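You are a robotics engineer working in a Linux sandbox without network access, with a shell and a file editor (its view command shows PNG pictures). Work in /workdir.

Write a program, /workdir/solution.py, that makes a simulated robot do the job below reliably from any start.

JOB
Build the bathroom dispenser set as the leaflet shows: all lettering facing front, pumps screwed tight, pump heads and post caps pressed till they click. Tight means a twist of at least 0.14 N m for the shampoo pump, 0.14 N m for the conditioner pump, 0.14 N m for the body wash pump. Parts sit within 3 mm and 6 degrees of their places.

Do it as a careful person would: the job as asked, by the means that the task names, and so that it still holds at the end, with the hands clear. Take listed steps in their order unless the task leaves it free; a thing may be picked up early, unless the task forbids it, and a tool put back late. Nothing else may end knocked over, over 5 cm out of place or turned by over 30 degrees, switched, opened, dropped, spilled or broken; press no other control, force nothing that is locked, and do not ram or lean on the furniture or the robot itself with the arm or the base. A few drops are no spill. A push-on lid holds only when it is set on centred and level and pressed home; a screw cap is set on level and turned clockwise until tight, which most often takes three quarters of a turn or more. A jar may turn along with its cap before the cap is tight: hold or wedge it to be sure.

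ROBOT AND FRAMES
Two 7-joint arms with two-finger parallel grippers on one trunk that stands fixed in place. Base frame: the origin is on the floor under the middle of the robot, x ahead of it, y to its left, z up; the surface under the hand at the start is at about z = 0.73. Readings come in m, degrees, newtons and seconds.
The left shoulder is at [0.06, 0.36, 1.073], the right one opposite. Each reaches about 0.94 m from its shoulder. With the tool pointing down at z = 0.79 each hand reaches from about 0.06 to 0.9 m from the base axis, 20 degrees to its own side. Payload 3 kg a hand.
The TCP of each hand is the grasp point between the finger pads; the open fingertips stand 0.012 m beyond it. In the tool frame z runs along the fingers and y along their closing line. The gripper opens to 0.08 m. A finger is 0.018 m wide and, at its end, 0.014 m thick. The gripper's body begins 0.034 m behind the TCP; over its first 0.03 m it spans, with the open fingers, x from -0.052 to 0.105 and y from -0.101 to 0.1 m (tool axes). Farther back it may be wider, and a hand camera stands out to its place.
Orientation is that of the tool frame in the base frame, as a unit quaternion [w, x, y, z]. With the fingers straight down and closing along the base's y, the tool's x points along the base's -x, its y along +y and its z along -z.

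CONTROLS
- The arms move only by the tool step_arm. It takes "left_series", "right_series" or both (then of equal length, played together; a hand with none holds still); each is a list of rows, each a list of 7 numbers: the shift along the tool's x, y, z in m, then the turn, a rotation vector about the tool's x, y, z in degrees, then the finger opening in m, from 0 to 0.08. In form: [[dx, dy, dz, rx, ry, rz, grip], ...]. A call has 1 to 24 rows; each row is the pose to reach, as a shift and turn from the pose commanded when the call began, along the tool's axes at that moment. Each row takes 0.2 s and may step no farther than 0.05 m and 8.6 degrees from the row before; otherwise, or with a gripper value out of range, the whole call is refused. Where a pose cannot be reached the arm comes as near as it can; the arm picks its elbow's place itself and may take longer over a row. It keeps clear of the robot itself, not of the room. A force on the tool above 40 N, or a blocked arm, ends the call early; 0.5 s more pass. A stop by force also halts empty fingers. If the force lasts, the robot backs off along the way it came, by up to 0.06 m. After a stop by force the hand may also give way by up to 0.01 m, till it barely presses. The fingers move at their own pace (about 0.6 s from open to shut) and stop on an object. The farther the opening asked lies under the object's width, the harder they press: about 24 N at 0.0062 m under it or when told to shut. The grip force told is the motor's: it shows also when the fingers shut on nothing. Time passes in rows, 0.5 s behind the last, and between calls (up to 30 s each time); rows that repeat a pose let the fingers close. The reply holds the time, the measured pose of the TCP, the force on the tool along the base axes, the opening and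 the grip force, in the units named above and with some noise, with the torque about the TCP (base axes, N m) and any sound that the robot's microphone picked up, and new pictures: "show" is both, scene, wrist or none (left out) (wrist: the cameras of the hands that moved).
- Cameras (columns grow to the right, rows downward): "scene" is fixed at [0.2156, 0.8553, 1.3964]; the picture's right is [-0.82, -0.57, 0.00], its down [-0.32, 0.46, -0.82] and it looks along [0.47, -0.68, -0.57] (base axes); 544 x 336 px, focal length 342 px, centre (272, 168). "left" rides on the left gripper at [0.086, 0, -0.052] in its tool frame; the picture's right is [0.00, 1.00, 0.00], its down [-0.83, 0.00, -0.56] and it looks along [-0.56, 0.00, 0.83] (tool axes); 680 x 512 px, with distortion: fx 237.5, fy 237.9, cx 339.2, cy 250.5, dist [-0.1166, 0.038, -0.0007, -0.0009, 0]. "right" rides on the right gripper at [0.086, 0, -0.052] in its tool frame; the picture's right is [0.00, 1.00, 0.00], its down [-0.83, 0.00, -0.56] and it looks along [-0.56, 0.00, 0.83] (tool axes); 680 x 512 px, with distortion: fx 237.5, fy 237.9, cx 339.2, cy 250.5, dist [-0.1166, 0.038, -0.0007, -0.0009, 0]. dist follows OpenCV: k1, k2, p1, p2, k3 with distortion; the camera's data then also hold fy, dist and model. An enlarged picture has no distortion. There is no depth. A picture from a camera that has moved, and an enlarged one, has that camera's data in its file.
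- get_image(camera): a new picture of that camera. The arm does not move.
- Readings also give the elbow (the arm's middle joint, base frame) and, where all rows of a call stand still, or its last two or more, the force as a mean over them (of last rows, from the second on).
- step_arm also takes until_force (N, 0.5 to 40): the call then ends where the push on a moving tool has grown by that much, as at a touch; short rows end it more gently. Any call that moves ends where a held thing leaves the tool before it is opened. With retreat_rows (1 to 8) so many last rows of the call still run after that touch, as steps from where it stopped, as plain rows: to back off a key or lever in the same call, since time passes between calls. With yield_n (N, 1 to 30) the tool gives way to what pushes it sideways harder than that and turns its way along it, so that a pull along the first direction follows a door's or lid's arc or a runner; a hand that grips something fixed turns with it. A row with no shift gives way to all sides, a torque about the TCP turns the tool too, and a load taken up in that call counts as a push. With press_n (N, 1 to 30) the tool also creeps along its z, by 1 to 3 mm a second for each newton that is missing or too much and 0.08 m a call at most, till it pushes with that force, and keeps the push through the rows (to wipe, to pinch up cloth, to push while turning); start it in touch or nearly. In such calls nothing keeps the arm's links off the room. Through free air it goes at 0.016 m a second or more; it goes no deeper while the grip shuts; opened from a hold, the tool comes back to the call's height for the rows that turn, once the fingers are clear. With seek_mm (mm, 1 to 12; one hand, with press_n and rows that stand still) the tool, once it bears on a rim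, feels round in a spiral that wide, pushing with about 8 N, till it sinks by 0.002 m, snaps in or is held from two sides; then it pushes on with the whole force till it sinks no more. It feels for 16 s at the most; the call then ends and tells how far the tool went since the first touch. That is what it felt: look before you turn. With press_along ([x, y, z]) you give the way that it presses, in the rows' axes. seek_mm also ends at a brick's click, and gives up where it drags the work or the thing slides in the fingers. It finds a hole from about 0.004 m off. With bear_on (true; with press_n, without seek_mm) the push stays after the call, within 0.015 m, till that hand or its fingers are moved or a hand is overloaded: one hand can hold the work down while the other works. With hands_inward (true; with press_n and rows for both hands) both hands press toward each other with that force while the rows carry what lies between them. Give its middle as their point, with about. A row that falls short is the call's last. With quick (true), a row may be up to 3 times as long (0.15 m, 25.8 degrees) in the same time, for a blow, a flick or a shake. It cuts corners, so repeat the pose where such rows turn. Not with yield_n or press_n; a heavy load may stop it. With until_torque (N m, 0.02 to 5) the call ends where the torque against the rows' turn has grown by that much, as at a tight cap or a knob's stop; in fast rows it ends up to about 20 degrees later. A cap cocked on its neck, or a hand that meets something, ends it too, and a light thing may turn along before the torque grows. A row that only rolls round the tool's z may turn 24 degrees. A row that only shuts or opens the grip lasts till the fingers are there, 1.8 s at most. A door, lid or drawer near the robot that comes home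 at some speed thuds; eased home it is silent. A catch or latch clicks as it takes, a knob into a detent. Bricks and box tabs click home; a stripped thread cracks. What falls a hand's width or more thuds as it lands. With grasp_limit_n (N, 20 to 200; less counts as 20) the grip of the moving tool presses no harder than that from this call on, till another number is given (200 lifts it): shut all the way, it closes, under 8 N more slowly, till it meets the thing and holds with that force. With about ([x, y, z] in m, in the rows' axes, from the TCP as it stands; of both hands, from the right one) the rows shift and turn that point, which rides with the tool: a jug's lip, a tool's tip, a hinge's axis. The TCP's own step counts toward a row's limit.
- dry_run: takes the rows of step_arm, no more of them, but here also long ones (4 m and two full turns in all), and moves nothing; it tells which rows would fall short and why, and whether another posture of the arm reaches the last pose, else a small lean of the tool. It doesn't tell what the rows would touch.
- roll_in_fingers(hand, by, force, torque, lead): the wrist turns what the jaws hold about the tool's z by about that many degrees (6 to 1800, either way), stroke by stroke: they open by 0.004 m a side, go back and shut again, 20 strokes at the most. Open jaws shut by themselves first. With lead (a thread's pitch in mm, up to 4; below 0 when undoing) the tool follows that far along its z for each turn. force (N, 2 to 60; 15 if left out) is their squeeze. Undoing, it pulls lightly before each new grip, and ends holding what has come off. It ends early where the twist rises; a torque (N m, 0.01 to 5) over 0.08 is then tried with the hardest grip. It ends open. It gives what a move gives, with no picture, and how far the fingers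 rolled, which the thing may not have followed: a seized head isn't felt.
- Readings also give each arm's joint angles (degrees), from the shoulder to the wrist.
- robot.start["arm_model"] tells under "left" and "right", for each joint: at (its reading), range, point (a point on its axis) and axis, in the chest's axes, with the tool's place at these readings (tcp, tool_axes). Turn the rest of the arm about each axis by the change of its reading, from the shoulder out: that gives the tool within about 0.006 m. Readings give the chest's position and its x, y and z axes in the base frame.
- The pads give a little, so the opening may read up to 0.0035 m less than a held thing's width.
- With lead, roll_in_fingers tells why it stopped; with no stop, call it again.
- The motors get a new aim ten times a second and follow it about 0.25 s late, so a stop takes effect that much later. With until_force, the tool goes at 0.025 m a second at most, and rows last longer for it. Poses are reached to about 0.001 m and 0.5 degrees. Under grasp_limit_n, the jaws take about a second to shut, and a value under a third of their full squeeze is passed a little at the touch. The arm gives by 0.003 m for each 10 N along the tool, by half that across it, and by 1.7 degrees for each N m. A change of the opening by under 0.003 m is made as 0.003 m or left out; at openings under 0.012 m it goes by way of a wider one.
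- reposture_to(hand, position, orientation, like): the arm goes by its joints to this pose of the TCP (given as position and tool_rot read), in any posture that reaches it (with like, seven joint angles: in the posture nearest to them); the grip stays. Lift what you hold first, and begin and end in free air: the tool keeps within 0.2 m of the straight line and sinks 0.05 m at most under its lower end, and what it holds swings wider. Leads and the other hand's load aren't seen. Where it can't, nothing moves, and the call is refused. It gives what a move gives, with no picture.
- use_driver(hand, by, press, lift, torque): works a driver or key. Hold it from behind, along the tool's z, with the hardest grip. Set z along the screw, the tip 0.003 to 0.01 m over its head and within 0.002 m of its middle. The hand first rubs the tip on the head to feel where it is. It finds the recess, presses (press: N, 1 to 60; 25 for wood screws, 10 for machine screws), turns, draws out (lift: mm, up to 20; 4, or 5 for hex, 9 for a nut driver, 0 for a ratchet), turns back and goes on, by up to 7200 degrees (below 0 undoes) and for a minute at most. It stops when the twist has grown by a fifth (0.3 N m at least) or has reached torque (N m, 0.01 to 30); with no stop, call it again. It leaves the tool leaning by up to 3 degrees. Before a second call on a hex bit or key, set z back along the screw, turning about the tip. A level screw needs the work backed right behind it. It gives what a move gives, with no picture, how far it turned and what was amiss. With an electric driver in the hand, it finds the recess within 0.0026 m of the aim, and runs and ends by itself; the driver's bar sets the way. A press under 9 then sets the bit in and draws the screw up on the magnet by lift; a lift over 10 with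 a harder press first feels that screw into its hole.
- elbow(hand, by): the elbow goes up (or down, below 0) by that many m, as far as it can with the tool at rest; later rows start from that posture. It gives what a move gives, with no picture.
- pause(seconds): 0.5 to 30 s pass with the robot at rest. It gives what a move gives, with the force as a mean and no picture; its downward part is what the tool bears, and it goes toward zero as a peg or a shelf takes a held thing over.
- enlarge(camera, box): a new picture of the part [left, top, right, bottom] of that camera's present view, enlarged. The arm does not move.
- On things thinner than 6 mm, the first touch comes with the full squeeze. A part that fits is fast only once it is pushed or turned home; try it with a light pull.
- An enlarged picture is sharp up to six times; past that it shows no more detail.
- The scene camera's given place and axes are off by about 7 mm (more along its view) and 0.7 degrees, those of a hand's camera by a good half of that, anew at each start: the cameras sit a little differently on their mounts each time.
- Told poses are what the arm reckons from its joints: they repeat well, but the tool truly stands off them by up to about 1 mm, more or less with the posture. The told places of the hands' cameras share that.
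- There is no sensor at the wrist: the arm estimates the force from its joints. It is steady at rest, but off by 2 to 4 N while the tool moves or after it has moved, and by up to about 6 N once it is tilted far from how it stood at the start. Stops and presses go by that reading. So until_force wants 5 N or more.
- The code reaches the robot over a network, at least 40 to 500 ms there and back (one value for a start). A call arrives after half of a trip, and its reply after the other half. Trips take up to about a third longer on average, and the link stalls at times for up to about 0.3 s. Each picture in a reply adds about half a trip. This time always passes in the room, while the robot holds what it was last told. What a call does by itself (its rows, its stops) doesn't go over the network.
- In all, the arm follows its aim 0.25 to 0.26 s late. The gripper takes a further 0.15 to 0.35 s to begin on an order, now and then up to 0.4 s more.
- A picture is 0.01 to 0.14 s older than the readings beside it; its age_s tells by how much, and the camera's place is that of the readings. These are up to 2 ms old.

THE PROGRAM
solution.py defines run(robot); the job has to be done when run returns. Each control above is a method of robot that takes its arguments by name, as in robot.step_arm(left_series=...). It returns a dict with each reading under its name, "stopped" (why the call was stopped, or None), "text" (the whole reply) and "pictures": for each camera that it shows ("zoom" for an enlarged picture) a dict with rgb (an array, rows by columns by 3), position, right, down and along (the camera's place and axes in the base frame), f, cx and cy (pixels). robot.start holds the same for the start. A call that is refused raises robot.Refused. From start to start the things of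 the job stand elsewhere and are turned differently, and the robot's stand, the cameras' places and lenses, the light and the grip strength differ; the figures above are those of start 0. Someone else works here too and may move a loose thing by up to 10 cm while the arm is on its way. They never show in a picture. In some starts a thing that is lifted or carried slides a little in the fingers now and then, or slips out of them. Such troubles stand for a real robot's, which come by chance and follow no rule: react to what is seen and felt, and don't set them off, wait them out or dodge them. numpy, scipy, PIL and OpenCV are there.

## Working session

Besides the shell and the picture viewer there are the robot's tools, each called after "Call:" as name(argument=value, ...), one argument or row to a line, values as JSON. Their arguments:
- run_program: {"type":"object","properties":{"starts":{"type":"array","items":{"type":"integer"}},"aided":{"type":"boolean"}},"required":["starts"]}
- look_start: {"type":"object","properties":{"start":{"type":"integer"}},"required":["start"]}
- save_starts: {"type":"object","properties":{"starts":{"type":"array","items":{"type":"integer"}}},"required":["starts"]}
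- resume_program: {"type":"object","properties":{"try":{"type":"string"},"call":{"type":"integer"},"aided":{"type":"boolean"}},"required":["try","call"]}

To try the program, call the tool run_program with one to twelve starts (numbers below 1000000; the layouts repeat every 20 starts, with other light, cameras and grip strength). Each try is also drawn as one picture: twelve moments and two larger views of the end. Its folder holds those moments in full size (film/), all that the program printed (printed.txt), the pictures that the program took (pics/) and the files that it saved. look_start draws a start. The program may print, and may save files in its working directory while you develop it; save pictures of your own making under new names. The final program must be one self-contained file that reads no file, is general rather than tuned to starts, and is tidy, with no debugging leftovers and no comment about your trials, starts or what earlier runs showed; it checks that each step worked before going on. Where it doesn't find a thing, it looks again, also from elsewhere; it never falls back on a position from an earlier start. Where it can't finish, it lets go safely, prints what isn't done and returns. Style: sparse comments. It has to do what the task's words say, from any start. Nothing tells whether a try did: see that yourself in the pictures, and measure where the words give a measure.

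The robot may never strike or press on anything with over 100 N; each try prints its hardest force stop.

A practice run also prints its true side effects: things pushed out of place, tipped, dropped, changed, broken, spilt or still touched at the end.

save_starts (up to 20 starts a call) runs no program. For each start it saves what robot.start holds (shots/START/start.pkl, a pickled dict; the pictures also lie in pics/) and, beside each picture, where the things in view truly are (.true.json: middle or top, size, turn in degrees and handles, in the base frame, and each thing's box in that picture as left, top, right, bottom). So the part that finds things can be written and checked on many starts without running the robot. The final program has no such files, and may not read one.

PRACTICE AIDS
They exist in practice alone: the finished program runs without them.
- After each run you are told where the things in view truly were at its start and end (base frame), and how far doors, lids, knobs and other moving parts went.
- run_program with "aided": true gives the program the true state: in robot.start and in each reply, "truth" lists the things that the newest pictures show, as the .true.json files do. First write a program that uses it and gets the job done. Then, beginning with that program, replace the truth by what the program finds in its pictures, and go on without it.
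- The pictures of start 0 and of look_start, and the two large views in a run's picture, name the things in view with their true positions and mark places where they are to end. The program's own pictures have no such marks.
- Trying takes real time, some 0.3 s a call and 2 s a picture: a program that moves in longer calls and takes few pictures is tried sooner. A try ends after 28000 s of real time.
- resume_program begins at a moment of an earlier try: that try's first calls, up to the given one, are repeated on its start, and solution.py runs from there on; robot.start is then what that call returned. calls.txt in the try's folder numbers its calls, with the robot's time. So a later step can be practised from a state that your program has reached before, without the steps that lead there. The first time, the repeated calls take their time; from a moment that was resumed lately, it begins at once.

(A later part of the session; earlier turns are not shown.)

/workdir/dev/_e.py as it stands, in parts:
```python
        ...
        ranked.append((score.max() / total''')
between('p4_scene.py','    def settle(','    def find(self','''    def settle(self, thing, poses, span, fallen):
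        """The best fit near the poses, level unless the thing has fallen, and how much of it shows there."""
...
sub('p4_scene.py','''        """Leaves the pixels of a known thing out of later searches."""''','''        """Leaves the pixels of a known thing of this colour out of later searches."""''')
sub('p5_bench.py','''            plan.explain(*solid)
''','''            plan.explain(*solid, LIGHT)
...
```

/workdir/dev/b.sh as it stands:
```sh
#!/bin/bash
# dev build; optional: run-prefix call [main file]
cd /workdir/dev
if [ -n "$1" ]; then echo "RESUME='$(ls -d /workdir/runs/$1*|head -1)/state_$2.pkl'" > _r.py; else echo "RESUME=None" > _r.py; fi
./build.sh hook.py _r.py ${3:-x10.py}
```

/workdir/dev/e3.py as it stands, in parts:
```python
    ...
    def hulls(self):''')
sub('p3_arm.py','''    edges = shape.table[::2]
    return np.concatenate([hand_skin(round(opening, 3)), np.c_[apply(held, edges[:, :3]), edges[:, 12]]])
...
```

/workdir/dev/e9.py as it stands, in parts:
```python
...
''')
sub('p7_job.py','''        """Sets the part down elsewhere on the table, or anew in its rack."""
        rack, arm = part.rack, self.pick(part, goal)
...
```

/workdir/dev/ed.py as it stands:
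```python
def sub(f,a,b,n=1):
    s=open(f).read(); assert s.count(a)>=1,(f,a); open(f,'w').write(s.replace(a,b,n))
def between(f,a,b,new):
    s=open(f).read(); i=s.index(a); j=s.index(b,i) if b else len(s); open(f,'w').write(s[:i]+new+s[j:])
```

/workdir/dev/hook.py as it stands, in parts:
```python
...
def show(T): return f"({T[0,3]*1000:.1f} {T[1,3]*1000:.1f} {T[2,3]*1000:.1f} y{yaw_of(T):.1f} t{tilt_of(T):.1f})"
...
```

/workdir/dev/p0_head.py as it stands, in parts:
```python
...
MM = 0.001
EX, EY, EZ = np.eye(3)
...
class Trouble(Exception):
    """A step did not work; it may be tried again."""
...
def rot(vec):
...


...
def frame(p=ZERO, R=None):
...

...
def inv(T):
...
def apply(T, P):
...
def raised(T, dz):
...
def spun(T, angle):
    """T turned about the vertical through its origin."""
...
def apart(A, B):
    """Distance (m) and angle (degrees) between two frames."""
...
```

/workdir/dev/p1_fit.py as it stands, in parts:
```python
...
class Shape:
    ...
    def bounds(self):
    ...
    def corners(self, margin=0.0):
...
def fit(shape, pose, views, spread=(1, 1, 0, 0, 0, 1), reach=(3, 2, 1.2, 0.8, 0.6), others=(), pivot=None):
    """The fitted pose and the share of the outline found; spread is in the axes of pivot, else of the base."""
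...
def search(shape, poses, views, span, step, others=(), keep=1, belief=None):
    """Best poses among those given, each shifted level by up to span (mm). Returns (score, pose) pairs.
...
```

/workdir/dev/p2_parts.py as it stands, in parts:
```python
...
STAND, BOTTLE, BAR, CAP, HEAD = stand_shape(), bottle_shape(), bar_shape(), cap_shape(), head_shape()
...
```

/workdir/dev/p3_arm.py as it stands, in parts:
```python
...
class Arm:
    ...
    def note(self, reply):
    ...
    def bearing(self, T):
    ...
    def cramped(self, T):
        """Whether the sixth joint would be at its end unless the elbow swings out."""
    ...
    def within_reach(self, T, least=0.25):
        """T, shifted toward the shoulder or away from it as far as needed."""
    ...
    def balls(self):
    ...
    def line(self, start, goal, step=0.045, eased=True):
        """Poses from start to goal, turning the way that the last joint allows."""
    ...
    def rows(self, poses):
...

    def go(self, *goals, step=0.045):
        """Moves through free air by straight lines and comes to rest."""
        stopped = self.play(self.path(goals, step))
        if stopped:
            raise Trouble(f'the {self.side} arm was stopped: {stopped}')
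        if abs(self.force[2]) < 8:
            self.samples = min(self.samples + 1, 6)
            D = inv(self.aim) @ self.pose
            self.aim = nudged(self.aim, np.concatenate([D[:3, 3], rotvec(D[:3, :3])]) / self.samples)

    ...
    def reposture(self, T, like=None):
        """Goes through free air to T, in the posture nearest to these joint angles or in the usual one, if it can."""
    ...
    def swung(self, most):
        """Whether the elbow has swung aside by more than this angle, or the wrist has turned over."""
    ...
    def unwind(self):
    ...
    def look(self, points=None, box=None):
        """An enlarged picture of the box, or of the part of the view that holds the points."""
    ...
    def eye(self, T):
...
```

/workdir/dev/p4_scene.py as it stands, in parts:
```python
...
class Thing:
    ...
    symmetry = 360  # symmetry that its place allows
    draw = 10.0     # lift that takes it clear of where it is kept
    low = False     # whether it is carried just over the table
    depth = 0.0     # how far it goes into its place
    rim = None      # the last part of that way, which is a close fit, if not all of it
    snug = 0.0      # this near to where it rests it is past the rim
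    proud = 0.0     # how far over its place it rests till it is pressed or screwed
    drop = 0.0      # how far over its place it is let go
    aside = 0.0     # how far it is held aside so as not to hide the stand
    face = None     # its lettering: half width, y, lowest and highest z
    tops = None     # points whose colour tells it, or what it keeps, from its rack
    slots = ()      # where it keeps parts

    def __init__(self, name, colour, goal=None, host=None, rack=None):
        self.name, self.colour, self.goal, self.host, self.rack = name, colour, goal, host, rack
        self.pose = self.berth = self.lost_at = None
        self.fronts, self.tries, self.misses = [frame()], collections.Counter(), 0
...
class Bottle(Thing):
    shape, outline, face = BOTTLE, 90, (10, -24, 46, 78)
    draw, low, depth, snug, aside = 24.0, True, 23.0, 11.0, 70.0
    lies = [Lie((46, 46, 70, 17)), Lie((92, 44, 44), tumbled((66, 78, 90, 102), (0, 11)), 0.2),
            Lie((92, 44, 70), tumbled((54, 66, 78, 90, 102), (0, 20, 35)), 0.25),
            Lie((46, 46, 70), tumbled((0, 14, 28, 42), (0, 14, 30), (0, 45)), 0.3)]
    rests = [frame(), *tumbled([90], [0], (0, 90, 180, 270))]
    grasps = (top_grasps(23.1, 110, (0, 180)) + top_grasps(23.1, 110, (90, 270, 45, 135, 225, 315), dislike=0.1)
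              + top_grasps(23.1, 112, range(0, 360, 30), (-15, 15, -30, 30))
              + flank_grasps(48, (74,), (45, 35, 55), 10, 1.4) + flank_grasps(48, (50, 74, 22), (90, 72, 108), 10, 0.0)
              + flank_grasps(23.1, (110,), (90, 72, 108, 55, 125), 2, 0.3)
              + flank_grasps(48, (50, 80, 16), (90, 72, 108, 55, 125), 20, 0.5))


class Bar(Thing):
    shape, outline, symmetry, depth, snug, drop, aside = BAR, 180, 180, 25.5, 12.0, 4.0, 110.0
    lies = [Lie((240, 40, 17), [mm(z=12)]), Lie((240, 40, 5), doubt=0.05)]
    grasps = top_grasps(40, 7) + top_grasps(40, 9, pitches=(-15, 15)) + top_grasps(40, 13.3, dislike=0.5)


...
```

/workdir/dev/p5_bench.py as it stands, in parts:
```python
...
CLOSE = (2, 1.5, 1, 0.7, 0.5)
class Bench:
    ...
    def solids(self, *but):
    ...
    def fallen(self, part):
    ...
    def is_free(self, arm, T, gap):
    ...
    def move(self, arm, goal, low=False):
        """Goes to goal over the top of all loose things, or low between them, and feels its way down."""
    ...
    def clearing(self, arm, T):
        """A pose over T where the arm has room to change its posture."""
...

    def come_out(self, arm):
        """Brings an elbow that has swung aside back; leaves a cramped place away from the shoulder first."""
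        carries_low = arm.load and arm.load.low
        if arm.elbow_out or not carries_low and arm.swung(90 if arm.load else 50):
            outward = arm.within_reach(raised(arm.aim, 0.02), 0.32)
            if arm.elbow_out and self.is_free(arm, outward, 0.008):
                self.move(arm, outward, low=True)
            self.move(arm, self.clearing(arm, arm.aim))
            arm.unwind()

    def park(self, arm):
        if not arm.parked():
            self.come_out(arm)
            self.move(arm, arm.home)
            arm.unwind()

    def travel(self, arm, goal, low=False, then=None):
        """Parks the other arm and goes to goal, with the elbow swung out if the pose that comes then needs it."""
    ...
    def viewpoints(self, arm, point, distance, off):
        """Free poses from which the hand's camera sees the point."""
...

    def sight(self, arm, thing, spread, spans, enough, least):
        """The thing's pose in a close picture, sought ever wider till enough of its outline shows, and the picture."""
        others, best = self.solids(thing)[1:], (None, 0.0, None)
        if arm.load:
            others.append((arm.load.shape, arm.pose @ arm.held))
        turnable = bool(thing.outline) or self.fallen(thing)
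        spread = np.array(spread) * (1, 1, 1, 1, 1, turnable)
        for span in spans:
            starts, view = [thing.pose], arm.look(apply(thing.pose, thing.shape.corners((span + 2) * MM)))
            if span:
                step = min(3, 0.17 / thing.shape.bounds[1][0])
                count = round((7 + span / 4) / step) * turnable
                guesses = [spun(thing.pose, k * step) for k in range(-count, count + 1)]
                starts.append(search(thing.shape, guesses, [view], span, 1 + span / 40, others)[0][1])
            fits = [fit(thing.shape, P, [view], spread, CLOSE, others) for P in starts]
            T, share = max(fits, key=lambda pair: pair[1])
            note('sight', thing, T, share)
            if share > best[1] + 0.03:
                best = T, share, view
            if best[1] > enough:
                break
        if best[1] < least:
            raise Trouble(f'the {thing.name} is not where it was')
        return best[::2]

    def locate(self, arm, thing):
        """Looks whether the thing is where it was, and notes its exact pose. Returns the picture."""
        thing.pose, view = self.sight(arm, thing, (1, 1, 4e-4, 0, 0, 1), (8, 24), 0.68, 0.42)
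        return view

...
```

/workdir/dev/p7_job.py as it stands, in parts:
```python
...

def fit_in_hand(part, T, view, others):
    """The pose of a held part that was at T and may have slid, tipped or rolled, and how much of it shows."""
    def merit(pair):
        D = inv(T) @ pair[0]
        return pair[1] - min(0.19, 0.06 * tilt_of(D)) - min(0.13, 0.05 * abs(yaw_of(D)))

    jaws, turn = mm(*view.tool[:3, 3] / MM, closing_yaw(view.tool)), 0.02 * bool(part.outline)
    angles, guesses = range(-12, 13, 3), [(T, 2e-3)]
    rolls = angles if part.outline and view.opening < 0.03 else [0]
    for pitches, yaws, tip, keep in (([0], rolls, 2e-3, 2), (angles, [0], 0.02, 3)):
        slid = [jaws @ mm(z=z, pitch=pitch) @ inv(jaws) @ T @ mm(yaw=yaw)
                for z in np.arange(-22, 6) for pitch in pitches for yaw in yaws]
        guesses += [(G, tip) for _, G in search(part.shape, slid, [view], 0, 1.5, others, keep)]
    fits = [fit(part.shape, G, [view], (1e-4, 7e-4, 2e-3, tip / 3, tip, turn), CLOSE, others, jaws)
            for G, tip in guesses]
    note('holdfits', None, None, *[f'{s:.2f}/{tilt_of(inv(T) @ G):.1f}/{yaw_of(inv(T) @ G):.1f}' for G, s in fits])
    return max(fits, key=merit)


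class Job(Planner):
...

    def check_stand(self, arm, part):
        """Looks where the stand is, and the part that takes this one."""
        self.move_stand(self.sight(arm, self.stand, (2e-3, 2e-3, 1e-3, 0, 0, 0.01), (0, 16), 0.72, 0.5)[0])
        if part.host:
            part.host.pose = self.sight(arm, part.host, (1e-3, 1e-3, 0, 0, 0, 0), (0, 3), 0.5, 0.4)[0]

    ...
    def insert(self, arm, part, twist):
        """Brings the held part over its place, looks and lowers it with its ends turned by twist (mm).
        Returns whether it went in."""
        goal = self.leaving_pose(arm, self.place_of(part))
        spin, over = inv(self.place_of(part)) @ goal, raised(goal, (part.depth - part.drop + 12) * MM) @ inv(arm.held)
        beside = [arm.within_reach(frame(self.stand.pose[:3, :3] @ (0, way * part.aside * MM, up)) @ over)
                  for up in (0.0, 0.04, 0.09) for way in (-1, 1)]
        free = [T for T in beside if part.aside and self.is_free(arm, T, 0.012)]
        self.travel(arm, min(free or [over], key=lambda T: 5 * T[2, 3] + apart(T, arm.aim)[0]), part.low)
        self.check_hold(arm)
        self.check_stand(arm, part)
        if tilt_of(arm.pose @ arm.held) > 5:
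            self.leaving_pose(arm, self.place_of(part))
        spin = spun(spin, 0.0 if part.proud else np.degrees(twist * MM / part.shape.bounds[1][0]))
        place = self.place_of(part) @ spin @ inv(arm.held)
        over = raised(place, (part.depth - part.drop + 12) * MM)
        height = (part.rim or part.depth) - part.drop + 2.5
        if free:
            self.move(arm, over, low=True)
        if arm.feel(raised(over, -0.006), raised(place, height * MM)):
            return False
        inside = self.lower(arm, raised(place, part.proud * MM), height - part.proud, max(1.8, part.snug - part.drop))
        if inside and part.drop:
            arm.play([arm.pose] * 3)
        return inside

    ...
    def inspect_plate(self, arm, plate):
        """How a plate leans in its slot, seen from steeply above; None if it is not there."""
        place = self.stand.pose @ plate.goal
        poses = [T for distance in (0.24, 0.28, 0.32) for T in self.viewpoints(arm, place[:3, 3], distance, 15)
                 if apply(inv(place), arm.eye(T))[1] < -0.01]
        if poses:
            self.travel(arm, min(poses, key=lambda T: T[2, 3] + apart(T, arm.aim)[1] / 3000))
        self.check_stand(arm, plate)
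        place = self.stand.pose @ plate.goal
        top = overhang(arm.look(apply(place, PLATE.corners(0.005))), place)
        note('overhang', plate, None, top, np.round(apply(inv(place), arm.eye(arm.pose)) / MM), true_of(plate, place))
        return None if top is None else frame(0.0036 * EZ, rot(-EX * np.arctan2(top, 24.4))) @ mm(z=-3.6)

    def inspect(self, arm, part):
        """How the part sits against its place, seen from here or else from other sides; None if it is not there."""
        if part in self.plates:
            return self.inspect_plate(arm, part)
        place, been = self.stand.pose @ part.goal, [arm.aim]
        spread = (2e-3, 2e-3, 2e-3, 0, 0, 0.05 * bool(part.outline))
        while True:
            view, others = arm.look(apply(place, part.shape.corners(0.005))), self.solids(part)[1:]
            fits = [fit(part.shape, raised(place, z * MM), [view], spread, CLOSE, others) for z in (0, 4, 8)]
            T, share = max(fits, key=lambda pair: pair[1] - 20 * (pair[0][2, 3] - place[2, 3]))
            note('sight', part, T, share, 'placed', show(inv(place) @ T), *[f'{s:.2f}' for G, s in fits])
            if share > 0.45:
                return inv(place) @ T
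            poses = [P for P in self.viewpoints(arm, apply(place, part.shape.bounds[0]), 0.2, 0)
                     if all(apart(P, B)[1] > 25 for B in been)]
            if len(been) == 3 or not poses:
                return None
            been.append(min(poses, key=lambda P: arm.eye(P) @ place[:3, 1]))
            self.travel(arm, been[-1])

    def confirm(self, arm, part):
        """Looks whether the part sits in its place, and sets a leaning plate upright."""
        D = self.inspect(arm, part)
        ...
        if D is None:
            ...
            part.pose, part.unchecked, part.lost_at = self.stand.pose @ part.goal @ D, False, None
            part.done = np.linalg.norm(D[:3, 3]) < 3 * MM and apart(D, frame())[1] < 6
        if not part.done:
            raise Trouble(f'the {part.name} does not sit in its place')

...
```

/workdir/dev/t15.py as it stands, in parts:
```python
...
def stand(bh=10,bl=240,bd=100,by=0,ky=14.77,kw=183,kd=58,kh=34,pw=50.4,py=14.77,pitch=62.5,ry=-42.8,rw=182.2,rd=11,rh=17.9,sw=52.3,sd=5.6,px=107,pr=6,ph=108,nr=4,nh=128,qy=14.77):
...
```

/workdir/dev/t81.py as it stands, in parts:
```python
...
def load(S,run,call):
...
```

```bash
cd /workdir; for s in 94 88 91; do f=$(ls -d runs/050*$s*); echo == $s; grep -n -B8 -A4 'fell short' $f/log.txt | cut -c1-220; done; cat dev/hook.py
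```

```text
== 94
369-  #479 v98 t1220 c127 sight stand (560.2 39.9 730.4 y-89.9 t0.0) 0.685  | err 0.2 -0.1 -0.1 y0.1 truetilt 0
370-  #480 v99 t1220 c127 sight stand (560.2 39.9 730.4 y-89.9 t0.0) 0.672  | err 0.2 -0.1 -0.1 y0.1 truetilt 0
371-  #481 v99 t1225 c127 felt   0.5 left [ 1.6  2.4 -0.2] 
372-  #482 v99 t1227 c127 bears   [ 0.3 -0.1  0.4] [ 1.7  2.2 -0.3] 0 
373-  #483 v99 t1228 c127 bears   [ 0.3 -0.1  0.8] [1.9 2.2 0.3] 0 
374-  #484 v99 t1230 c127 bears   [ 0.4 -0.1  0.7] [1.5 1.2 0. ] 0 
375-  #485 v99 t1231 c127 bears   [ 0.  -0.5  0.7] [3.5 1.5 0. ] 0 
376-      #488 step_arm {} stopped: None {'left hand out of reach, approached as far as the arm can': 'row 6 (row 6: joint 5, 6 at its end (1 is at the shoulder); short by 0.013 m and 0.0 degrees)'}
377:Trouble: the left arm fell short by 12 mm and 0 degrees.
378-      #489 step_arm {'until_force': 15} stopped: None {'left hand out of reach, approached as far as the arm can': 'row 2 (row 2: joint 5, 6 at its end (1 is at the shoulder); short by 0.013 m and 1.0 degrees)'}
379-      #491 reposture_to {} stopped: None {}
380-      #494 reposture_to {} stopped: None {}
381-      #506 reposture_to {} stopped: None {}
--
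401-  #534 v116 t1349 c139 sight stand (559.7 40.0 730.5 y-89.7 t0.0) 0.686  | err -0.3 0.0 -0.0 y0.3 truetilt 0
402-  #535 v117 t1349 c139 sight stand (559.7 40.0 730.5 y-89.7 t0.0) 0.676  | err -0.3 -0.0 -0.0 y0.3 truetilt 0
403-  #536 v117 t1355 c139 felt   1.3 left [ 1.6 -0.2 -1.5] 
404-  #537 v117 t1356 c139 bears   [-0.4  0.5  1.3] [ 1.5  0.  -1.4] 0 
405-  #538 v117 t1357 c139 bears   [0.3 0.5 0.2] [ 3.5 -0.2 -1.5] 0 
406-  #539 v117 t1359 c139 bears   [ 0.1 -0.2  0.9] [ 4.2 -0.2 -0.6] 0 
407-  #540 v117 t1360 c139 bears   [0.1 0.3 0.6] [ 3.9 -0.3 -0.6] 0 
408-      #543 step_arm {} stopped: None {'left hand out of reach, approached as far as the arm can': 'row 3 (row 3: joint 5, 6 at its end (1 is at the shoulder); short by 0.021 m and 0.0 degrees)'}
409:Trouble: the left arm fell short by 109 mm and 1 degrees.
410-      #544 step_arm {'until_force': 15} stopped: None {'left hand out of reach, approached as far as the arm can': 'row 3 (row 3: joint 5, 6 at its end (1 is at the shoulder); short by 0.012 m and 1.0 degrees)'}
411-      #545 step_arm {} stopped: None {'left hand out of reach, approached as far as the arm can': 'row 2 (row 2: joint 5, 6 at its end (1 is at the shoulder); short by 0.033 m and 1.0 degrees)'}
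412-      #546 step_arm {'until_force': 15} stopped: None {'left hand out of reach, approached as far as the arm can': 'row 2 (row 2: joint 5, 6 at its end (1 is at the shoulder); short by 0.013 m and 1.0 degrees)'}
413-      #547 reposture_to {} stopped: None {}
== 88
378-  #495 v104 t1148 c137 sight conditioner name plate (573.3 -8.4 763.0 y-139.9 t0.2) 0.907 hold (0.1 -0.0 -0.1 y-0.1 t0.0)  | err 0.4 -0.4 0.0 y0.1 truetilt 0
379-  #496 v105 t1148 c137 sight stand (599.2 -39.7 730.8 y-139.6 t0.0) 0.563  | err -0.8 -0.7 0.3 y0.4 truetilt 0
380-  #497 v106 t1148 c138 sight stand (599.5 -39.4 731.1 y-139.8 t0.0) 0.586  | err -0.5 -0.4 0.6 y0.2 truetilt 0
381-  #498 v106 t1153 c138 felt   0.6 left [ 0.2  0.4 -1.3] 
382-  #499 v106 t1155 c138 bears   [-0.1 -0.3  0.2] [ 0.4  0.1 -1.5] 0 
383-  #500 v106 t1156 c138 bears   [-0.1 -0.4  0.9] [ 0.2 -0.4 -1.1] 0 
384-  #501 v106 t1157 c138 bears   [ 0.2 -0.4  0.6] [ 0.3  0.  -1.4] 0 
385-      #505 step_arm {} stopped: None {'left hand out of reach, approached as far as the arm can': 'row 3 (row 3: joint 6, 7 at its end (1 is at the shoulder); short by 0.011 m and 0.0 degrees)'}
386:Trouble: the left arm fell short by 92 mm and 0 degrees.
387-      #506 step_arm {'until_force': 15} stopped: None {'left hand out of reach, approached as far as the arm can': 'row 3 (row 3: joint 6, 7 at its end (1 is at the shoulder); short by 0.012 m and 1.0 degrees)'}
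388-      #507 step_arm {} stopped: None {'left hand out of reach, approached as far as the arm can': 'row 1 (row 1: joint 6, 7 at its end (1 is at the shoulder); short by 0.011 m and 1.0 degrees)'}
389-      #508 step_arm {'until_force': 15} stopped: None {'left hand out of reach, approached as far as the arm can': 'row 2 (row 2: joint 6, 7 at its end (1 is at the shoulder); short by 0.013 m and 1.0 degrees)'}
390-      #509 reposture_to {} stopped: None {}
== 91
748-  #933 v157 t2072 c193 sight shampoo name plate (518.5 62.8 762.2 y-89.7 t0.1) 0.914 hold (-0.6 0.0 0.2 y0.2 t0.0)  | err 0.5 -0.2 0.2 y0.3 truetilt 0
749-  #934 v158 t2072 c194 sight stand (559.3 -0.4 730.9 y-90.0 t0.0) 0.728  | err -0.7 -0.4 0.4 y-0.0 truetilt 0
750-  #935 v158 t2076 c194 felt   0.4 left [ 0.6  0.1 -0.8] 
751-  #936 v158 t2077 c194 bears   [-0.1  0.3  0.2] [-1.1  0.8 -0.5] 0 
752-  #937 v158 t2078 c194 bears   [0.5 0.1 0.2] [1.2 2.7 1.6] 0 
753-  #938 v158 t2079 c194 bears   [0.4 0.4 0.2] [3.8 1.4 0.6] 0 
754-  #939 v158 t2080 c194 bears   [ 0.2 -0.1 -0.4] [ 2.9  3.  -0.3] 0 
755-      #942 step_arm {} stopped: None {'left hand out of reach, approached as far as the arm can': 'row 5 (row 5: joint 5, 6 at its end (1 is at the shoulder); short by 0.022 m and 0.0 degrees)'}
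756:Trouble: the left arm fell short by 35 mm and 1 degrees.
757-      #943 step_arm {'until_force': 15} stopped: None {'left hand out of reach, approached as far as the arm can': 'row 2 (row 2: joint 5, 6 at its end (1 is at the shoulder); short by 0.012 m and 1.0 degrees)'}
758-      #944 step_arm {} stopped: None {'left hand out of reach, approached as far as the arm can': 'row 1 (row 1: joint 5, 6 at its end (1 is at the shoulder); short by 0.02 m and 1.0 degrees)'}
759-      #945 step_arm {'until_force': 15} stopped: None {'left hand out of reach, approached as far as the arm can': 'row 2 (row 2: joint 5, 6 at its end (1 is at the shoulder); short by 0.013 m and 1.0 degrees)'}
760-      #946 reposture_to {} stopped: None {}
--
771-  #975 v171 t2152 c203 sight body wash name plate (590.1 426.7 734.2 y-97.0 t0.0) 0.849  | err 1.1 -0.3 0.2 y0.0 truetilt 0
772-  #975 v171 t2152 c203 face body wash name plate (590.1 426.7 734.2 y-97.0 t0.0) 0.177 3999.334 
773-  #975 v171 t2152 c203 pick body wash name plate (590.1 426.7 734.2 y-97.0 t0.0) left 0.000 (-0.0 -5.3 25.8 y-90.0 t154.0) 28 
774-  #977 v171 t2162 c203 felt   0.4 left [1.3 0.3 1.6] 
775-  #978 v172 t2162 c203 sight body wash name plate (590.0 426.6 734.0 y-97.2 t0.0) 0.890  | err 1.0 -0.4 0.0 y-0.2 truetilt 0
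776-  #979 v172 t2166 c203 felt   0.8 left [0.9 1.4 0.2] 
777-  #980 v172 t2168 c203 gripped   49.300 31.100 
778-      #983 step_arm {} stopped: None {'left hand out of reach, approached as far as the arm can': 'row 13 (row 13: joint 5, 6 at its end (1 is at the shoulder); short by 0.007 m and 1.0 degrees)'}
779:Trouble: the left arm fell short by 14 mm and 1 degrees.
780-      #984 step_arm {} stopped: None {'left hand out of reach, approached as far as the arm can': 'row 2 (row 2: joint 5, 6 at its end (1 is at the shoulder); short by 0.011 m and 1.0 degrees)'}
781:Trouble: the left arm fell short by 272 mm and 4 degrees.
782-  #987 v173 t2189 c207 holdfits   0.86/0.0/0.1 0.86/0.0/0.1 0.86/0.0/0.1 0.87/2.3/0.2 0.86/0.2/0.2 0.63/5.7/-0.1 
783-  #987 v173 t2189 c207 sight body wash name plate (592.2 426.4 764.6 y-97.1 t0.0) 0.863 hold (-0.5 0.0 0.3 y0.1 t0.0)  | err 0.2 0.4 0.6 y-0.1 truetilt 0
784-  #988 v173 t2194 c207 felt   0.6 left [0.1 0.4 0.4] 
785-  #989 v173 t2196 c207 bears   [-0.   0.1 -0.7] [ 1.9 -0.9  1.8] 0 

# ---- dev hooks
import pickle, time, os, glob
_n=[0]; _calls=[0]; TAG=['']; TRUTH={}; ROBOT=[None]; T0=time.process_time()
_look=Arm.look
def _look2(self,*a,**k):
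    v=_look(self,*a,**k); _n[0]+=1
    v.name=f'v{_n[0]:03d}'
    pickle.dump(dict(pic=dict(v.pic_raw,rgb=None),tcp=v.tool[:3,3],opening=v.opening,mount=self.lens.mount,error=self.lens.error.copy(),table=self.lens.table,side=self.side,tag=TAG[0],call=_calls[0],joints=self.joints),open(v.name+'.pkl','wb'))
    return v
Arm.look=_look2
_vi=View.__init__
def _vi2(self,pic,*a,**k):
    _vi(self,pic,*a,**k); self.pic_raw={k:v for k,v in pic.items() if k!='rgb'}
View.__init__=_vi2
class Spy:
    def __init__(s,r): s.r=r; s.start=r.start; s.Refused=r.Refused; s.t=0; s.took(r.start); ROBOT[0]=s
    def took(s,r):
        s.t=r.get('time_s',s.t)
        if r.get('truth'):
            new=r['truth']; s.seen=new
            tcps=[np.array(r[k+'_position']) for k in('left','right') if k+'_position' in r]
            s.tcps=tcps or s.__dict__.get('tcps',[])
            for k,t in enumerate(new):
                key=t['name']+str(sum(q['name']==t['name'] for q in new[:k])) if t['name']!='post cap' or sum(q['name']=='post cap' for q in new)==2 else None
                old=TRUTH.get(key); TRUTH[key]=t; t['far']=min([np.linalg.norm(p-t['centre']) for p in s.tcps]+[1])>.075
                if key and old and t['far'] and old['far']:
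                    d=np.linalg.norm(np.array(t['centre'])-old['centre'])
                    if d>0.004 or abs(wrap(t['yaw']-old['yaw']))>6 or abs(t['tilt']-old['tilt'])>6: print(f"MOVED t{s.t:.0f} {t['name']} by {d*1000:.0f} {old['centre']} y{old['yaw']} -> {t['centre']} y{t['yaw']} tilt {t['tilt']}")
    def __getattr__(s,n):
        f=getattr(s.r,n)
        def g(**k):
            r=f(**k); _calls[0]+=1; s.took(r)
            extra={a:b for a,b in r.items() if a not in('text','pictures','truth','time_s','stopped') and not a.startswith(('left_','right_','chest')) and 'joints allow' not in a}
            extra={a:b for a,b in extra.items() if not a.startswith(('stopped','stops so far'))}
            if n!='enlarge' and (r.get('stopped') or extra or n not in('step_arm','pause')): print(f'      #{_calls[0]} {n}',{a:b for a,b in k.items() if 'series' not in a and n!='reposture_to'},'stopped:',str(r.get('stopped')).split('; the commanded')[0].replace('the force on the tool changed by as much as was asked','touch'),extra)
            return r
        return g
def show(T): return f"({T[0,3]*1000:.1f} {T[1,3]*1000:.1f} {T[2,3]*1000:.1f} y{yaw_of(T):.1f} t{tilt_of(T):.1f})"
def true_of(thing,T):
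    name={'stand':'dispenser stand'}.get(thing.name,'post cap' if 'cap' in thing.name else thing.name)
    c=[t for t in ROBOT[0].__dict__.get('seen',[]) if t['name']==name]
    if not c: return ''
    m=apply(T,thing.shape.bounds[0]*(1,1,1)); t=min(c,key=lambda t:np.linalg.norm(np.array(t['centre'])-m))
    if name.endswith('head'): m=apply(T,np.array([0,-.0119,.0102]))
    d=(m-t['centre'])*1000
    return f" | err {d[0]:.1f} {d[1]:.1f} {d[2]:.1f} y{wrap(yaw_of(T)-t['yaw'],thing.outline or 1e-6):.1f} truetilt {t['tilt']}"
def note(what,thing=None,T=None,*more):
    if what=='HOLD':
        names={id(v):k for k,v in globals().items() if isinstance(v,Shape)}
        return pickle.dump(dict(name=thing.name,T=T,others=[(names[id(s)],O) for s,O in more[1] if id(s) in names],truth=ROBOT[0].__dict__.get('seen')),open(f'hold_{_n[0]}.pkl','wb'))
    print(f'  #{_calls[0]} v{_n[0]} t{ROBOT[0].t:.0f} c{time.process_time()-T0:.0f}',what,thing.name if thing else '',show(T) if T is not None else '',*[f'{m:.3f}' if isinstance(m,(float,np.floating)) else m for m in more],true_of(thing,T) if T is not None and what in('sight','found') or what.startswith('cal') else '',flush=True)
def save_state(J,tag):
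    S=dict(things={t.name:(t.pose,t.done,t.fronts,t.rack and t.rack.name,t.seated) for t in J.things},extra={t.name:(t.lost_at,t.unchecked,t.berth and t.berth[1],len(t.tries)) for t in J.things},top={k:getattr(J,k) for k in('table','table_size','leaflet','level')},
      arms=[({k:v for k,v in a.__dict__.items() if k not in('robot','reply','lens','fingers','load','source','lost')},a.lens.__dict__,a.load and a.load.name) for a in J.arms],call=_calls[0])
    pickle.dump(S,open(f'state_{_calls[0]}.pkl','wb')); print(f'== state {_calls[0]} {tag}')
def load_state(robot,path):
    S=pickle.load(open(path,'rb')); arms=[]
    for d,l,load in S['arms']:
        a=Arm.__new__(Arm); a.__dict__.update(d); a.robot=robot; a.lens=Lens(l['mount']); a.lens.__dict__.update(l); a.fingers=True; a.calibrated=True; a.source=a.lost=None; a.elbow_out=d.get('elbow_out',False); a.home=mm(430,a.sign*540,1090)@DOWN; a.sounds=''; a.span=a.width; a.load=load; arms.append(a)
    it=iter(arms); init=Arm.__init__; new=Arm.__new__
    G=globals(); real=G['Arm']; G['Arm']=lambda r,s:next(it)
    J=Job(robot); G['Arm']=real
    for t in J.things:
        t.pose,t.done,t.fronts,*r=S['things'][t.name]; t.fronts=[mm(yaw=f) if np.ndim(f)==0 else f for f in t.fronts]; t.seated=r[1] if len(r)>1 else t.done; t.rack=next((q for q in J.things if r and q.name==r[0]),None)
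    for t in J.things:
        if 'extra' in S:
            t.lost_at,t.unchecked,b,n=S['extra'][t.name]; t.berth=b is not None and (J.pump_rack if t in J.pumps else J.plate_rack,b)
            if n and not t.done: t.tries[0]=1
        elif t in J.pumps+J.plates:
            S0=pickle.load(open(min(glob.glob(os.path.dirname(path)+'/state_*.pkl'),key=lambda f:int(f.split('_')[-1][:-4])),'rb'))['things']; r=J.pump_rack if t in J.pumps else J.plate_rack
            if S0[t.name][0] is not None: t.berth=(r,inv(S0[r.name][0])@S0[t.name][0])
    for a in arms: a.load=next((t for t in J.things if t.name==a.load),None)
    J.__dict__.update(S['top']); J.furnish(); J.stale=False; J.surveys=1; _calls[0]=S['call']
    return J
_install=Job.install
def _install2(self,part):
    save_state(self,'before '+part.name); return _install(self,part)
Job.install=_install2
import builtins
_log=open('log.txt','w')
def print(*a,**k):
    builtins.print(*a,file=_log,flush=True)
    if str(a[0]).startswith(('Trouble','GAVE','NOT','MOVED','Not','Done')): builtins.print(f'#{_calls[0]}',*[str(x)[:150] for x in a])
```

```bash
cd /workdir/dev; ./snap.sh; cat p0_head.py; python3 - <<'E'
from ed import *
sub('p3_arm.py','''    def go(self, *goals, step=0.045):''','''    def can_follow(self, goal):
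        """Whether a straight way to goal is open to the arm from the posture that it is in."""
        poses = self.line(self.aim, goal, eased=False)[::-3][::-1]
        return not any('fall short' in key for key in self.robot.dry_run(**{self.side + '_series': self.rows(poses)}))

    def go(self, *goals, step=0.045):''')
between('p5_bench.py','    def come_out(self, arm):','    def park(self, arm):','''    def rise(self, arm):
        """Goes up and takes the usual posture. A wrist that has turned over needs the hand to lean outward for that."""
        top, axis = self.clearing(arm, arm.aim), rot(EZ * np.radians(arm.bearing(arm.aim))) @ -EY
        for lean in () if arm.can_follow(top) else np.radians((15, 30, 45)):
            T = self.clearing(arm, frame(arm.aim[:3, 3], rot(lean * axis) @ arm.aim[:3, :3]))
            gaps = [self.gaps(arm.balls(), P, self.solids()).min() for P in arm.line(arm.aim, T, 0.015, eased=False)]
            note('lean', None, None, np.degrees(lean), min(gaps), arm.joints)
            if min(gaps) > 5 * MM and arm.can_follow(T):
                arm.go(T)
                return arm.reposture(top)
        self.move(arm, top)
        arm.unwind()

    def come_out(self, arm):
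        """Brings an elbow that has swung aside back; leaves a cramped place away from the shoulder first."""
        carries_low = arm.load and arm.load.low
        if arm.elbow_out or not carries_low and arm.swung(90 if arm.load else 50):
            outward = arm.within_reach(raised(arm.aim, 0.02), 0.32)
            if arm.elbow_out and self.is_free(arm, outward, 0.008):
                self.move(arm, outward, low=True)
            self.rise(arm)

''')
sub('p5_bench.py','''        self.come_out(arm)
        if then is not None and arm.cramped(then):''','''        self.come_out(arm)
        if arm.swung(50) and not arm.can_follow(goal):
            self.rise(arm)
        if then is not None and arm.cramped(then):''')
between('p5_bench.py','    def sight(self, arm','    def locate(self','''    def sight(self, arm, thing, spread, spans, enough, least, trust=0.0):
        """The thing's pose in a close picture, sought ever wider till enough of its outline shows, and the picture.
        A pose away from the known one has to show more of the outline, by up to trust."""
        def merit(found):
            return found[1] - min(trust, 40 * apart(found[0], thing.pose)[0])

        others, best = self.solids(thing)[1:], (thing.pose, 0.0, None)
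        if arm.load:
            others.append((arm.load.shape, arm.pose @ arm.held))
        turnable = bool(thing.outline) or self.fallen(thing)
        spread = np.array(spread) * (1, 1, 1, 1, 1, turnable)
        for span in spans:
            starts, view = [thing.pose], arm.look(apply(thing.pose, thing.shape.corners((span + 2) * MM)))
            if span:
                step = min(3, 0.17 / thing.shape.bounds[1][0])
                count = round((7 + span / 4) / step) * turnable
                guesses = [spun(thing.pose, k * step) for k in range(-count, count + 1)]
                starts.append(search(thing.shape, guesses, [view], span, 1 + span / 40, others)[0][1])
            found = max(((*fit(thing.shape, P, [view], spread, CLOSE, others), view) for P in starts), key=merit)
            note('sight', thing, *found[:2])
            if merit(found) > merit(best) + 0.03 or best[1] < least <= found[1]:
                best = found
            if best[1] > enough:
                break
        if best[1] < least:
            raise Trouble(f'the {thing.name} is not where it was')
        return best[::2]

''')
sub('p7_job.py',"(0, 16), 0.72, 0.5)[0])","(0, 16), 0.72, 0.5, 0.12)[0])")
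sub('p4_scene.py',"    aside = 0.0     # how far it is held aside so as not to hide the stand","    asides = ()     # how far to the rear of its place it may be held so as not to hide the stand")
sub('p4_scene.py',"    draw, low, depth, snug, aside = 24.0, True, 23.0, 11.0, 70.0","    draw, low, depth, snug, asides = 24.0, True, 23.0, 11.0, (-70, 70)")
sub('p4_scene.py',"snug, drop, aside = BAR, 180, 180, 25.5, 12.0, 4.0, 110.0","snug, drop, asides = BAR, 180, 180, 25.5, 12.0, 4.0, (-110,)")
sub('p7_job.py','''(0, way * part.aside * MM, up)) @ over)
                  for up in (0.0, 0.04, 0.09) for way in (-1, 1)]
        free = [T for T in beside if part.aside and self.is_free(arm, T, 0.012)]''','''(0, aside * MM, up)) @ over)
                  for up in (0.0, 0.04, 0.09) for aside in part.asides]
        free = [T for T in beside if self.is_free(arm, T, 0.012)]''')
between('p7_job.py','    def inspect(self, arm, part):','    def confirm(self','''    def inspect(self, arm, part):
        """How the part sits against its place, seen from here and in doubt from other sides; None if it is not there."""
        if part in self.plates:
            return self.inspect_plate(arm, part)
        spread, been, best = (2e-3, 2e-3, 2e-3, 0, 0, 0.05 * bool(part.outline)), [arm.aim], (0.45, None)
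        while True:
            place = self.stand.pose @ part.goal
            view, others = arm.look(apply(place, part.shape.corners(0.005))), self.solids(part)[1:]
            fits = [fit(part.shape, raised(place, z * MM), [view], spread, CLOSE, others) for z in (0, 4, 8)]
            T, share = max(fits, key=lambda pair: pair[1] - 20 * (pair[0][2, 3] - place[2, 3]))
            note('sight', part, T, share, 'placed', show(inv(place) @ T), *[f'{s:.2f}' for G, s in fits])
            best = max(best, (share, inv(place) @ T), key=lambda pair: pair[0])
            poses = [] if in_place(best[1]) else self.viewpoints(arm, apply(place, part.shape.bounds[0]), 0.2, 0)
            poses = [P for P in poses if all(apart(P, B)[1] > 25 for B in been)]
            if len(been) == 3 or not poses:
                return best[1]
            been.append(min(poses, key=lambda P: arm.eye(P) @ place[:3, 1]))
            self.travel(arm, been[-1])
            self.check_stand(arm)

''')
sub('p7_job.py','''            part.done = np.linalg.norm(D[:3, 3]) < 3 * MM and apart(D, frame())[1] < 6
''','''            part.done = in_place(D)
''')
sub('p7_job.py','''def fit_in_hand(''','''def in_place(offset):
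    return offset is not None and np.linalg.norm(offset[:3, 3]) < 3 * MM and apart(offset, frame())[1] < 6


def fit_in_hand(''')
sub('p7_job.py','''    def check_stand(self, arm, part):
        """Looks where the stand is, and the part that takes this one."""''','''    def check_stand(self, arm, host=None):
        """Looks where the stand is, and the part on it that is to take the next one."""''')
sub('p7_job.py','''        if part.host:
            part.host.pose = self.sight(arm, part.host, (1e-3, 1e-3, 0, 0, 0, 0), (0, 3), 0.5, 0.4)[0]''','''        if host:
            host.pose = self.sight(arm, host, (1e-3, 1e-3, 0, 0, 0, 0), (0, 3), 0.5, 0.4)[0]''')
sub('p7_job.py','self.check_stand(arm, part)','self.check_stand(arm, part.host)')
sub('p7_job.py','self.check_stand(arm, plate)','self.check_stand(arm)')
E
grep -n 'check_stand' p*.py; awk 'length>120' p*.py | grep -v 'note('; ls /workdir/runs/050*94/ | head -50; sed -n 480,490p /workdir/runs/050*94/calls.txt | cut -c1-200
```

```text
"""Builds the bathroom dispenser set in the order of its leaflet."""
import collections
import contextlib
import dataclasses
import functools
import itertools

import cv2
import numpy as np
from scipy import ndimage
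from scipy.spatial.transform import Rotation

MM = 0.001
EX, EY, EZ = np.eye(3)
ZERO = np.zeros(3)
CUBE = np.array(list(itertools.product((-1, 1), repeat=3)))


class Trouble(Exception):
    """A step did not work; it may be tried again."""


# ---------------------------------------------------------------- frames

def rot(vec):
    return Rotation.from_rotvec(vec).as_matrix()


def rotvec(R):
    return Rotation.from_matrix(R).as_rotvec()


def frame(p=ZERO, R=None):
    T = np.eye(4)
    T[:3, 3] = p
    if R is not None:
        T[:3, :3] = R
    return T


def mm(x=0.0, y=0.0, z=0.0, yaw=0.0, pitch=0.0):
    """Frame from millimetres and degrees."""
    return frame(np.array([x, y, z]) * MM, rot(EZ * np.radians(yaw)) @ rot(EY * np.radians(pitch)))


def inv(T):
    return frame(-T[:3, :3].T @ T[:3, 3], T[:3, :3].T)


def squared(T):
    """T with its axes set square again."""
    return frame(T[:3, 3], rot(rotvec(T[:3, :3])))


def apply(T, P):
    return np.asarray(P) @ T[:3, :3].T + T[:3, 3]


def nudged(T, d):
    """T shifted by d[:3] and turned by d[3:] in its own axes."""
    return T @ frame(d[:3], rot(d[3:6]))


def raised(T, dz):
    return frame(EZ * dz) @ T


def spun(T, angle):
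    """T turned about the vertical through its origin."""
    return frame(T[:3, 3], rot(EZ * np.radians(angle)) @ T[:3, :3])


def yaw_of(T):
    return np.degrees(np.arctan2(T[1, 0], T[0, 0]))


def tilt_of(T):
    return np.degrees(np.arccos(np.clip(T[2, 2], -1, 1)))


def wrap(a, period=360.0):
    return (a + period / 2) % period - period / 2


def unit(v):
    return v / (np.linalg.norm(v, axis=-1, keepdims=True) + 1e-12)


def apart(A, B):
    """Distance (m) and angle (degrees) between two frames."""
    return np.linalg.norm(A[:3, 3] - B[:3, 3]), np.degrees(np.linalg.norm(rotvec(A[:3, :3].T @ B[:3, :3])))


DOWN = frame(R=np.diag([-1.0, 1.0, -1.0]))
p7_job.py:137:    def check_stand(self, arm, host=None):
p7_job.py:177:        self.check_stand(arm, part.host)
p7_job.py:275:        self.check_stand(arm)
p7_job.py:299:            self.check_stand(arm)
        """How the part sits against its place, seen from here and in doubt from other sides; None if it is not there."""
calls.txt
film
film.png
hold_115.pkl
hold_133.pkl
hold_22.pkl
hold_26.pkl
hold_33.pkl
hold_37.pkl
hold_42.pkl
hold_46.pkl
hold_50.pkl
hold_55.pkl
hold_60.pkl
hold_66.pkl
hold_86.pkl
hold_92.pkl
hold_97.pkl
log.txt
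pics
printed.txt
solution.py
state_112.pkl
state_141.pkl
state_172.pkl
state_199.pkl
state_221.pkl
state_264.pkl
state_311.pkl
state_354.pkl
state_379.pkl
state_409.pkl
state_442.pkl
state_466.pkl
state_516.pkl
state_520.pkl
state_568.pkl
state_572.pkl
state_599.pkl
state_603.pkl
state_62.pkl
state_86.pkl
v001.pkl
v002.pkl
v003.pkl
v004.pkl
v005.pkl
v006.pkl
v007.pkl
v008.pkl
480 1222.7 s enlarge
481 1225.3 s step_arm
482 1226.7 s step_arm
483 1228.1 s step_arm
484 1229.5 s step_arm
485 1230.9 s step_arm
486 1232.7 s step_arm
487 1234.5 s step_arm
488 1237.1 s step_arm
489 1238.6 s step_arm
490 1240.3 s step_arm
```

```bash
cd /workdir/dev; python3 - <<'E'
from ed import *
sub('p7_job.py','''            self.travel(arm, been[-1])
            self.check_stand(arm)
''','''            self.travel(arm, been[-1])
            with contextlib.suppress(Trouble):
                self.check_stand(arm)
''')
sub('p7_job.py','"""How the part sits against its place, seen from here and in doubt from other sides; None if it is not there."""','"""How the part sits against its place, seen from other sides too if in doubt; None if it is not there."""')
E
./b.sh 050_start94 466; ls /workdir/runs/050*88/state* /workdir/runs/050*91/state* | xargs -n1 basename | tr '\n' ' '
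```

```text
2432 ../solution.py
state_117.pkl state_150.pkl state_178.pkl state_205.pkl state_228.pkl state_270.pkl state_313.pkl state_357.pkl state_380.pkl state_401.pkl state_425.pkl state_453.pkl state_483.pkl state_531.pkl state_536.pkl state_544.pkl state_60.pkl state_87.pkl state_1019.pkl state_1044.pkl state_1067.pkl state_1073.pkl state_115.pkl state_145.pkl state_222.pkl state_401.pkl state_56.pkl state_570.pkl state_627.pkl state_658.pkl state_692.pkl state_718.pkl state_762.pkl state_805.pkl state_851.pkl state_875.pkl state_89.pkl state_897.pkl state_920.pkl state_969.pkl state_972.pkl 
```

Call:
resume_program(
  try="050_start94",
  call=466,
  aided=true,
)

```text
start 94: the program ran to its end; ended at 1447 s after 114 calls; force stops 0; side effects: none; picture: runs/051_start94/film.png
truly, at the start (base frame, m): dispenser stand middle [0.676, 0.006, 0.794], turned 171.0 degrees; shampoo bottle middle [0.818, 0.156, 0.791], turned -176.0 degrees; shampoo name plate middle [0.563, 0.341, 0.748], turned -100.0 degrees; conditioner bottle middle [0.643, 0.507, 0.791], turned -26.0 degrees; conditioner name plate middle [0.548, 0.26, 0.748], turned -100.0 degrees; body wash bottle middle [0.794, 0.453, 0.791], turned 116.0 degrees; body wash name plate middle [0.577, 0.421, 0.748], turned -100.0 degrees; lock bar middle [0.702, 0.261, 0.746], turned -65.0 degrees; shampoo pump middle [0.807, -0.195, 0.806], turned -119.0 degrees; shampoo pump head middle [0.659, -0.346, 0.74], turned -119.0 degrees; conditioner pump middle [0.779, -0.246, 0.806], turned -119.0 degrees; conditioner pump head middle [0.651, -0.138, 0.74], turned -112.0 degrees; body wash pump middle [0.751, -0.297, 0.806], turned -119.0 degrees; body wash pump head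 middle [0.561, -0.241, 0.74], turned 78.0 degrees; post cap middle [0.575, -0.142, 0.739], turned 96.0 degrees; post cap middle [0.628, -0.271, 0.739], turned -104.0 degrees
truly, at the end (base frame, m): dispenser stand middle [0.56, 0.04, 0.794], turned -90.0 degrees; shampoo bottle middle [0.576, 0.102, 0.803], turned -90.0 degrees; shampoo name plate middle [0.519, 0.102, 0.756], turned -90.0 degrees; conditioner bottle middle [0.576, 0.04, 0.803], turned -89.0 degrees; conditioner name plate middle [0.519, 0.039, 0.756], turned -90.0 degrees; body wash bottle middle [0.577, -0.022, 0.803], turned -88.0 degrees; body wash name plate middle [0.519, -0.022, 0.756], turned -90.0 degrees; lock bar middle [0.577, 0.04, 0.843], turned -90.0 degrees; shampoo pump middle [0.576, 0.102, 0.827], turned -91.0 degrees; shampoo pump head middle [0.564, 0.102, 0.889], turned -89.0 degrees; conditioner pump middle [0.576, 0.04, 0.827], turned -109.0 degrees; conditioner pump head middle [0.564, 0.04, 0.888], turned -90.0 degrees; body wash pump middle [0.577, -0.022, 0.828], turned -86.0 degrees; body wash pump head middle [0.565, -0.022, 0.889], turned -89.0 degrees; post cap middle [0.576, 0.146, 0.857], turned 56.0 degrees; post cap middle [0.577, -0.066, 0.857], turned -104.0 degrees
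#580 NOT PLACED []
```

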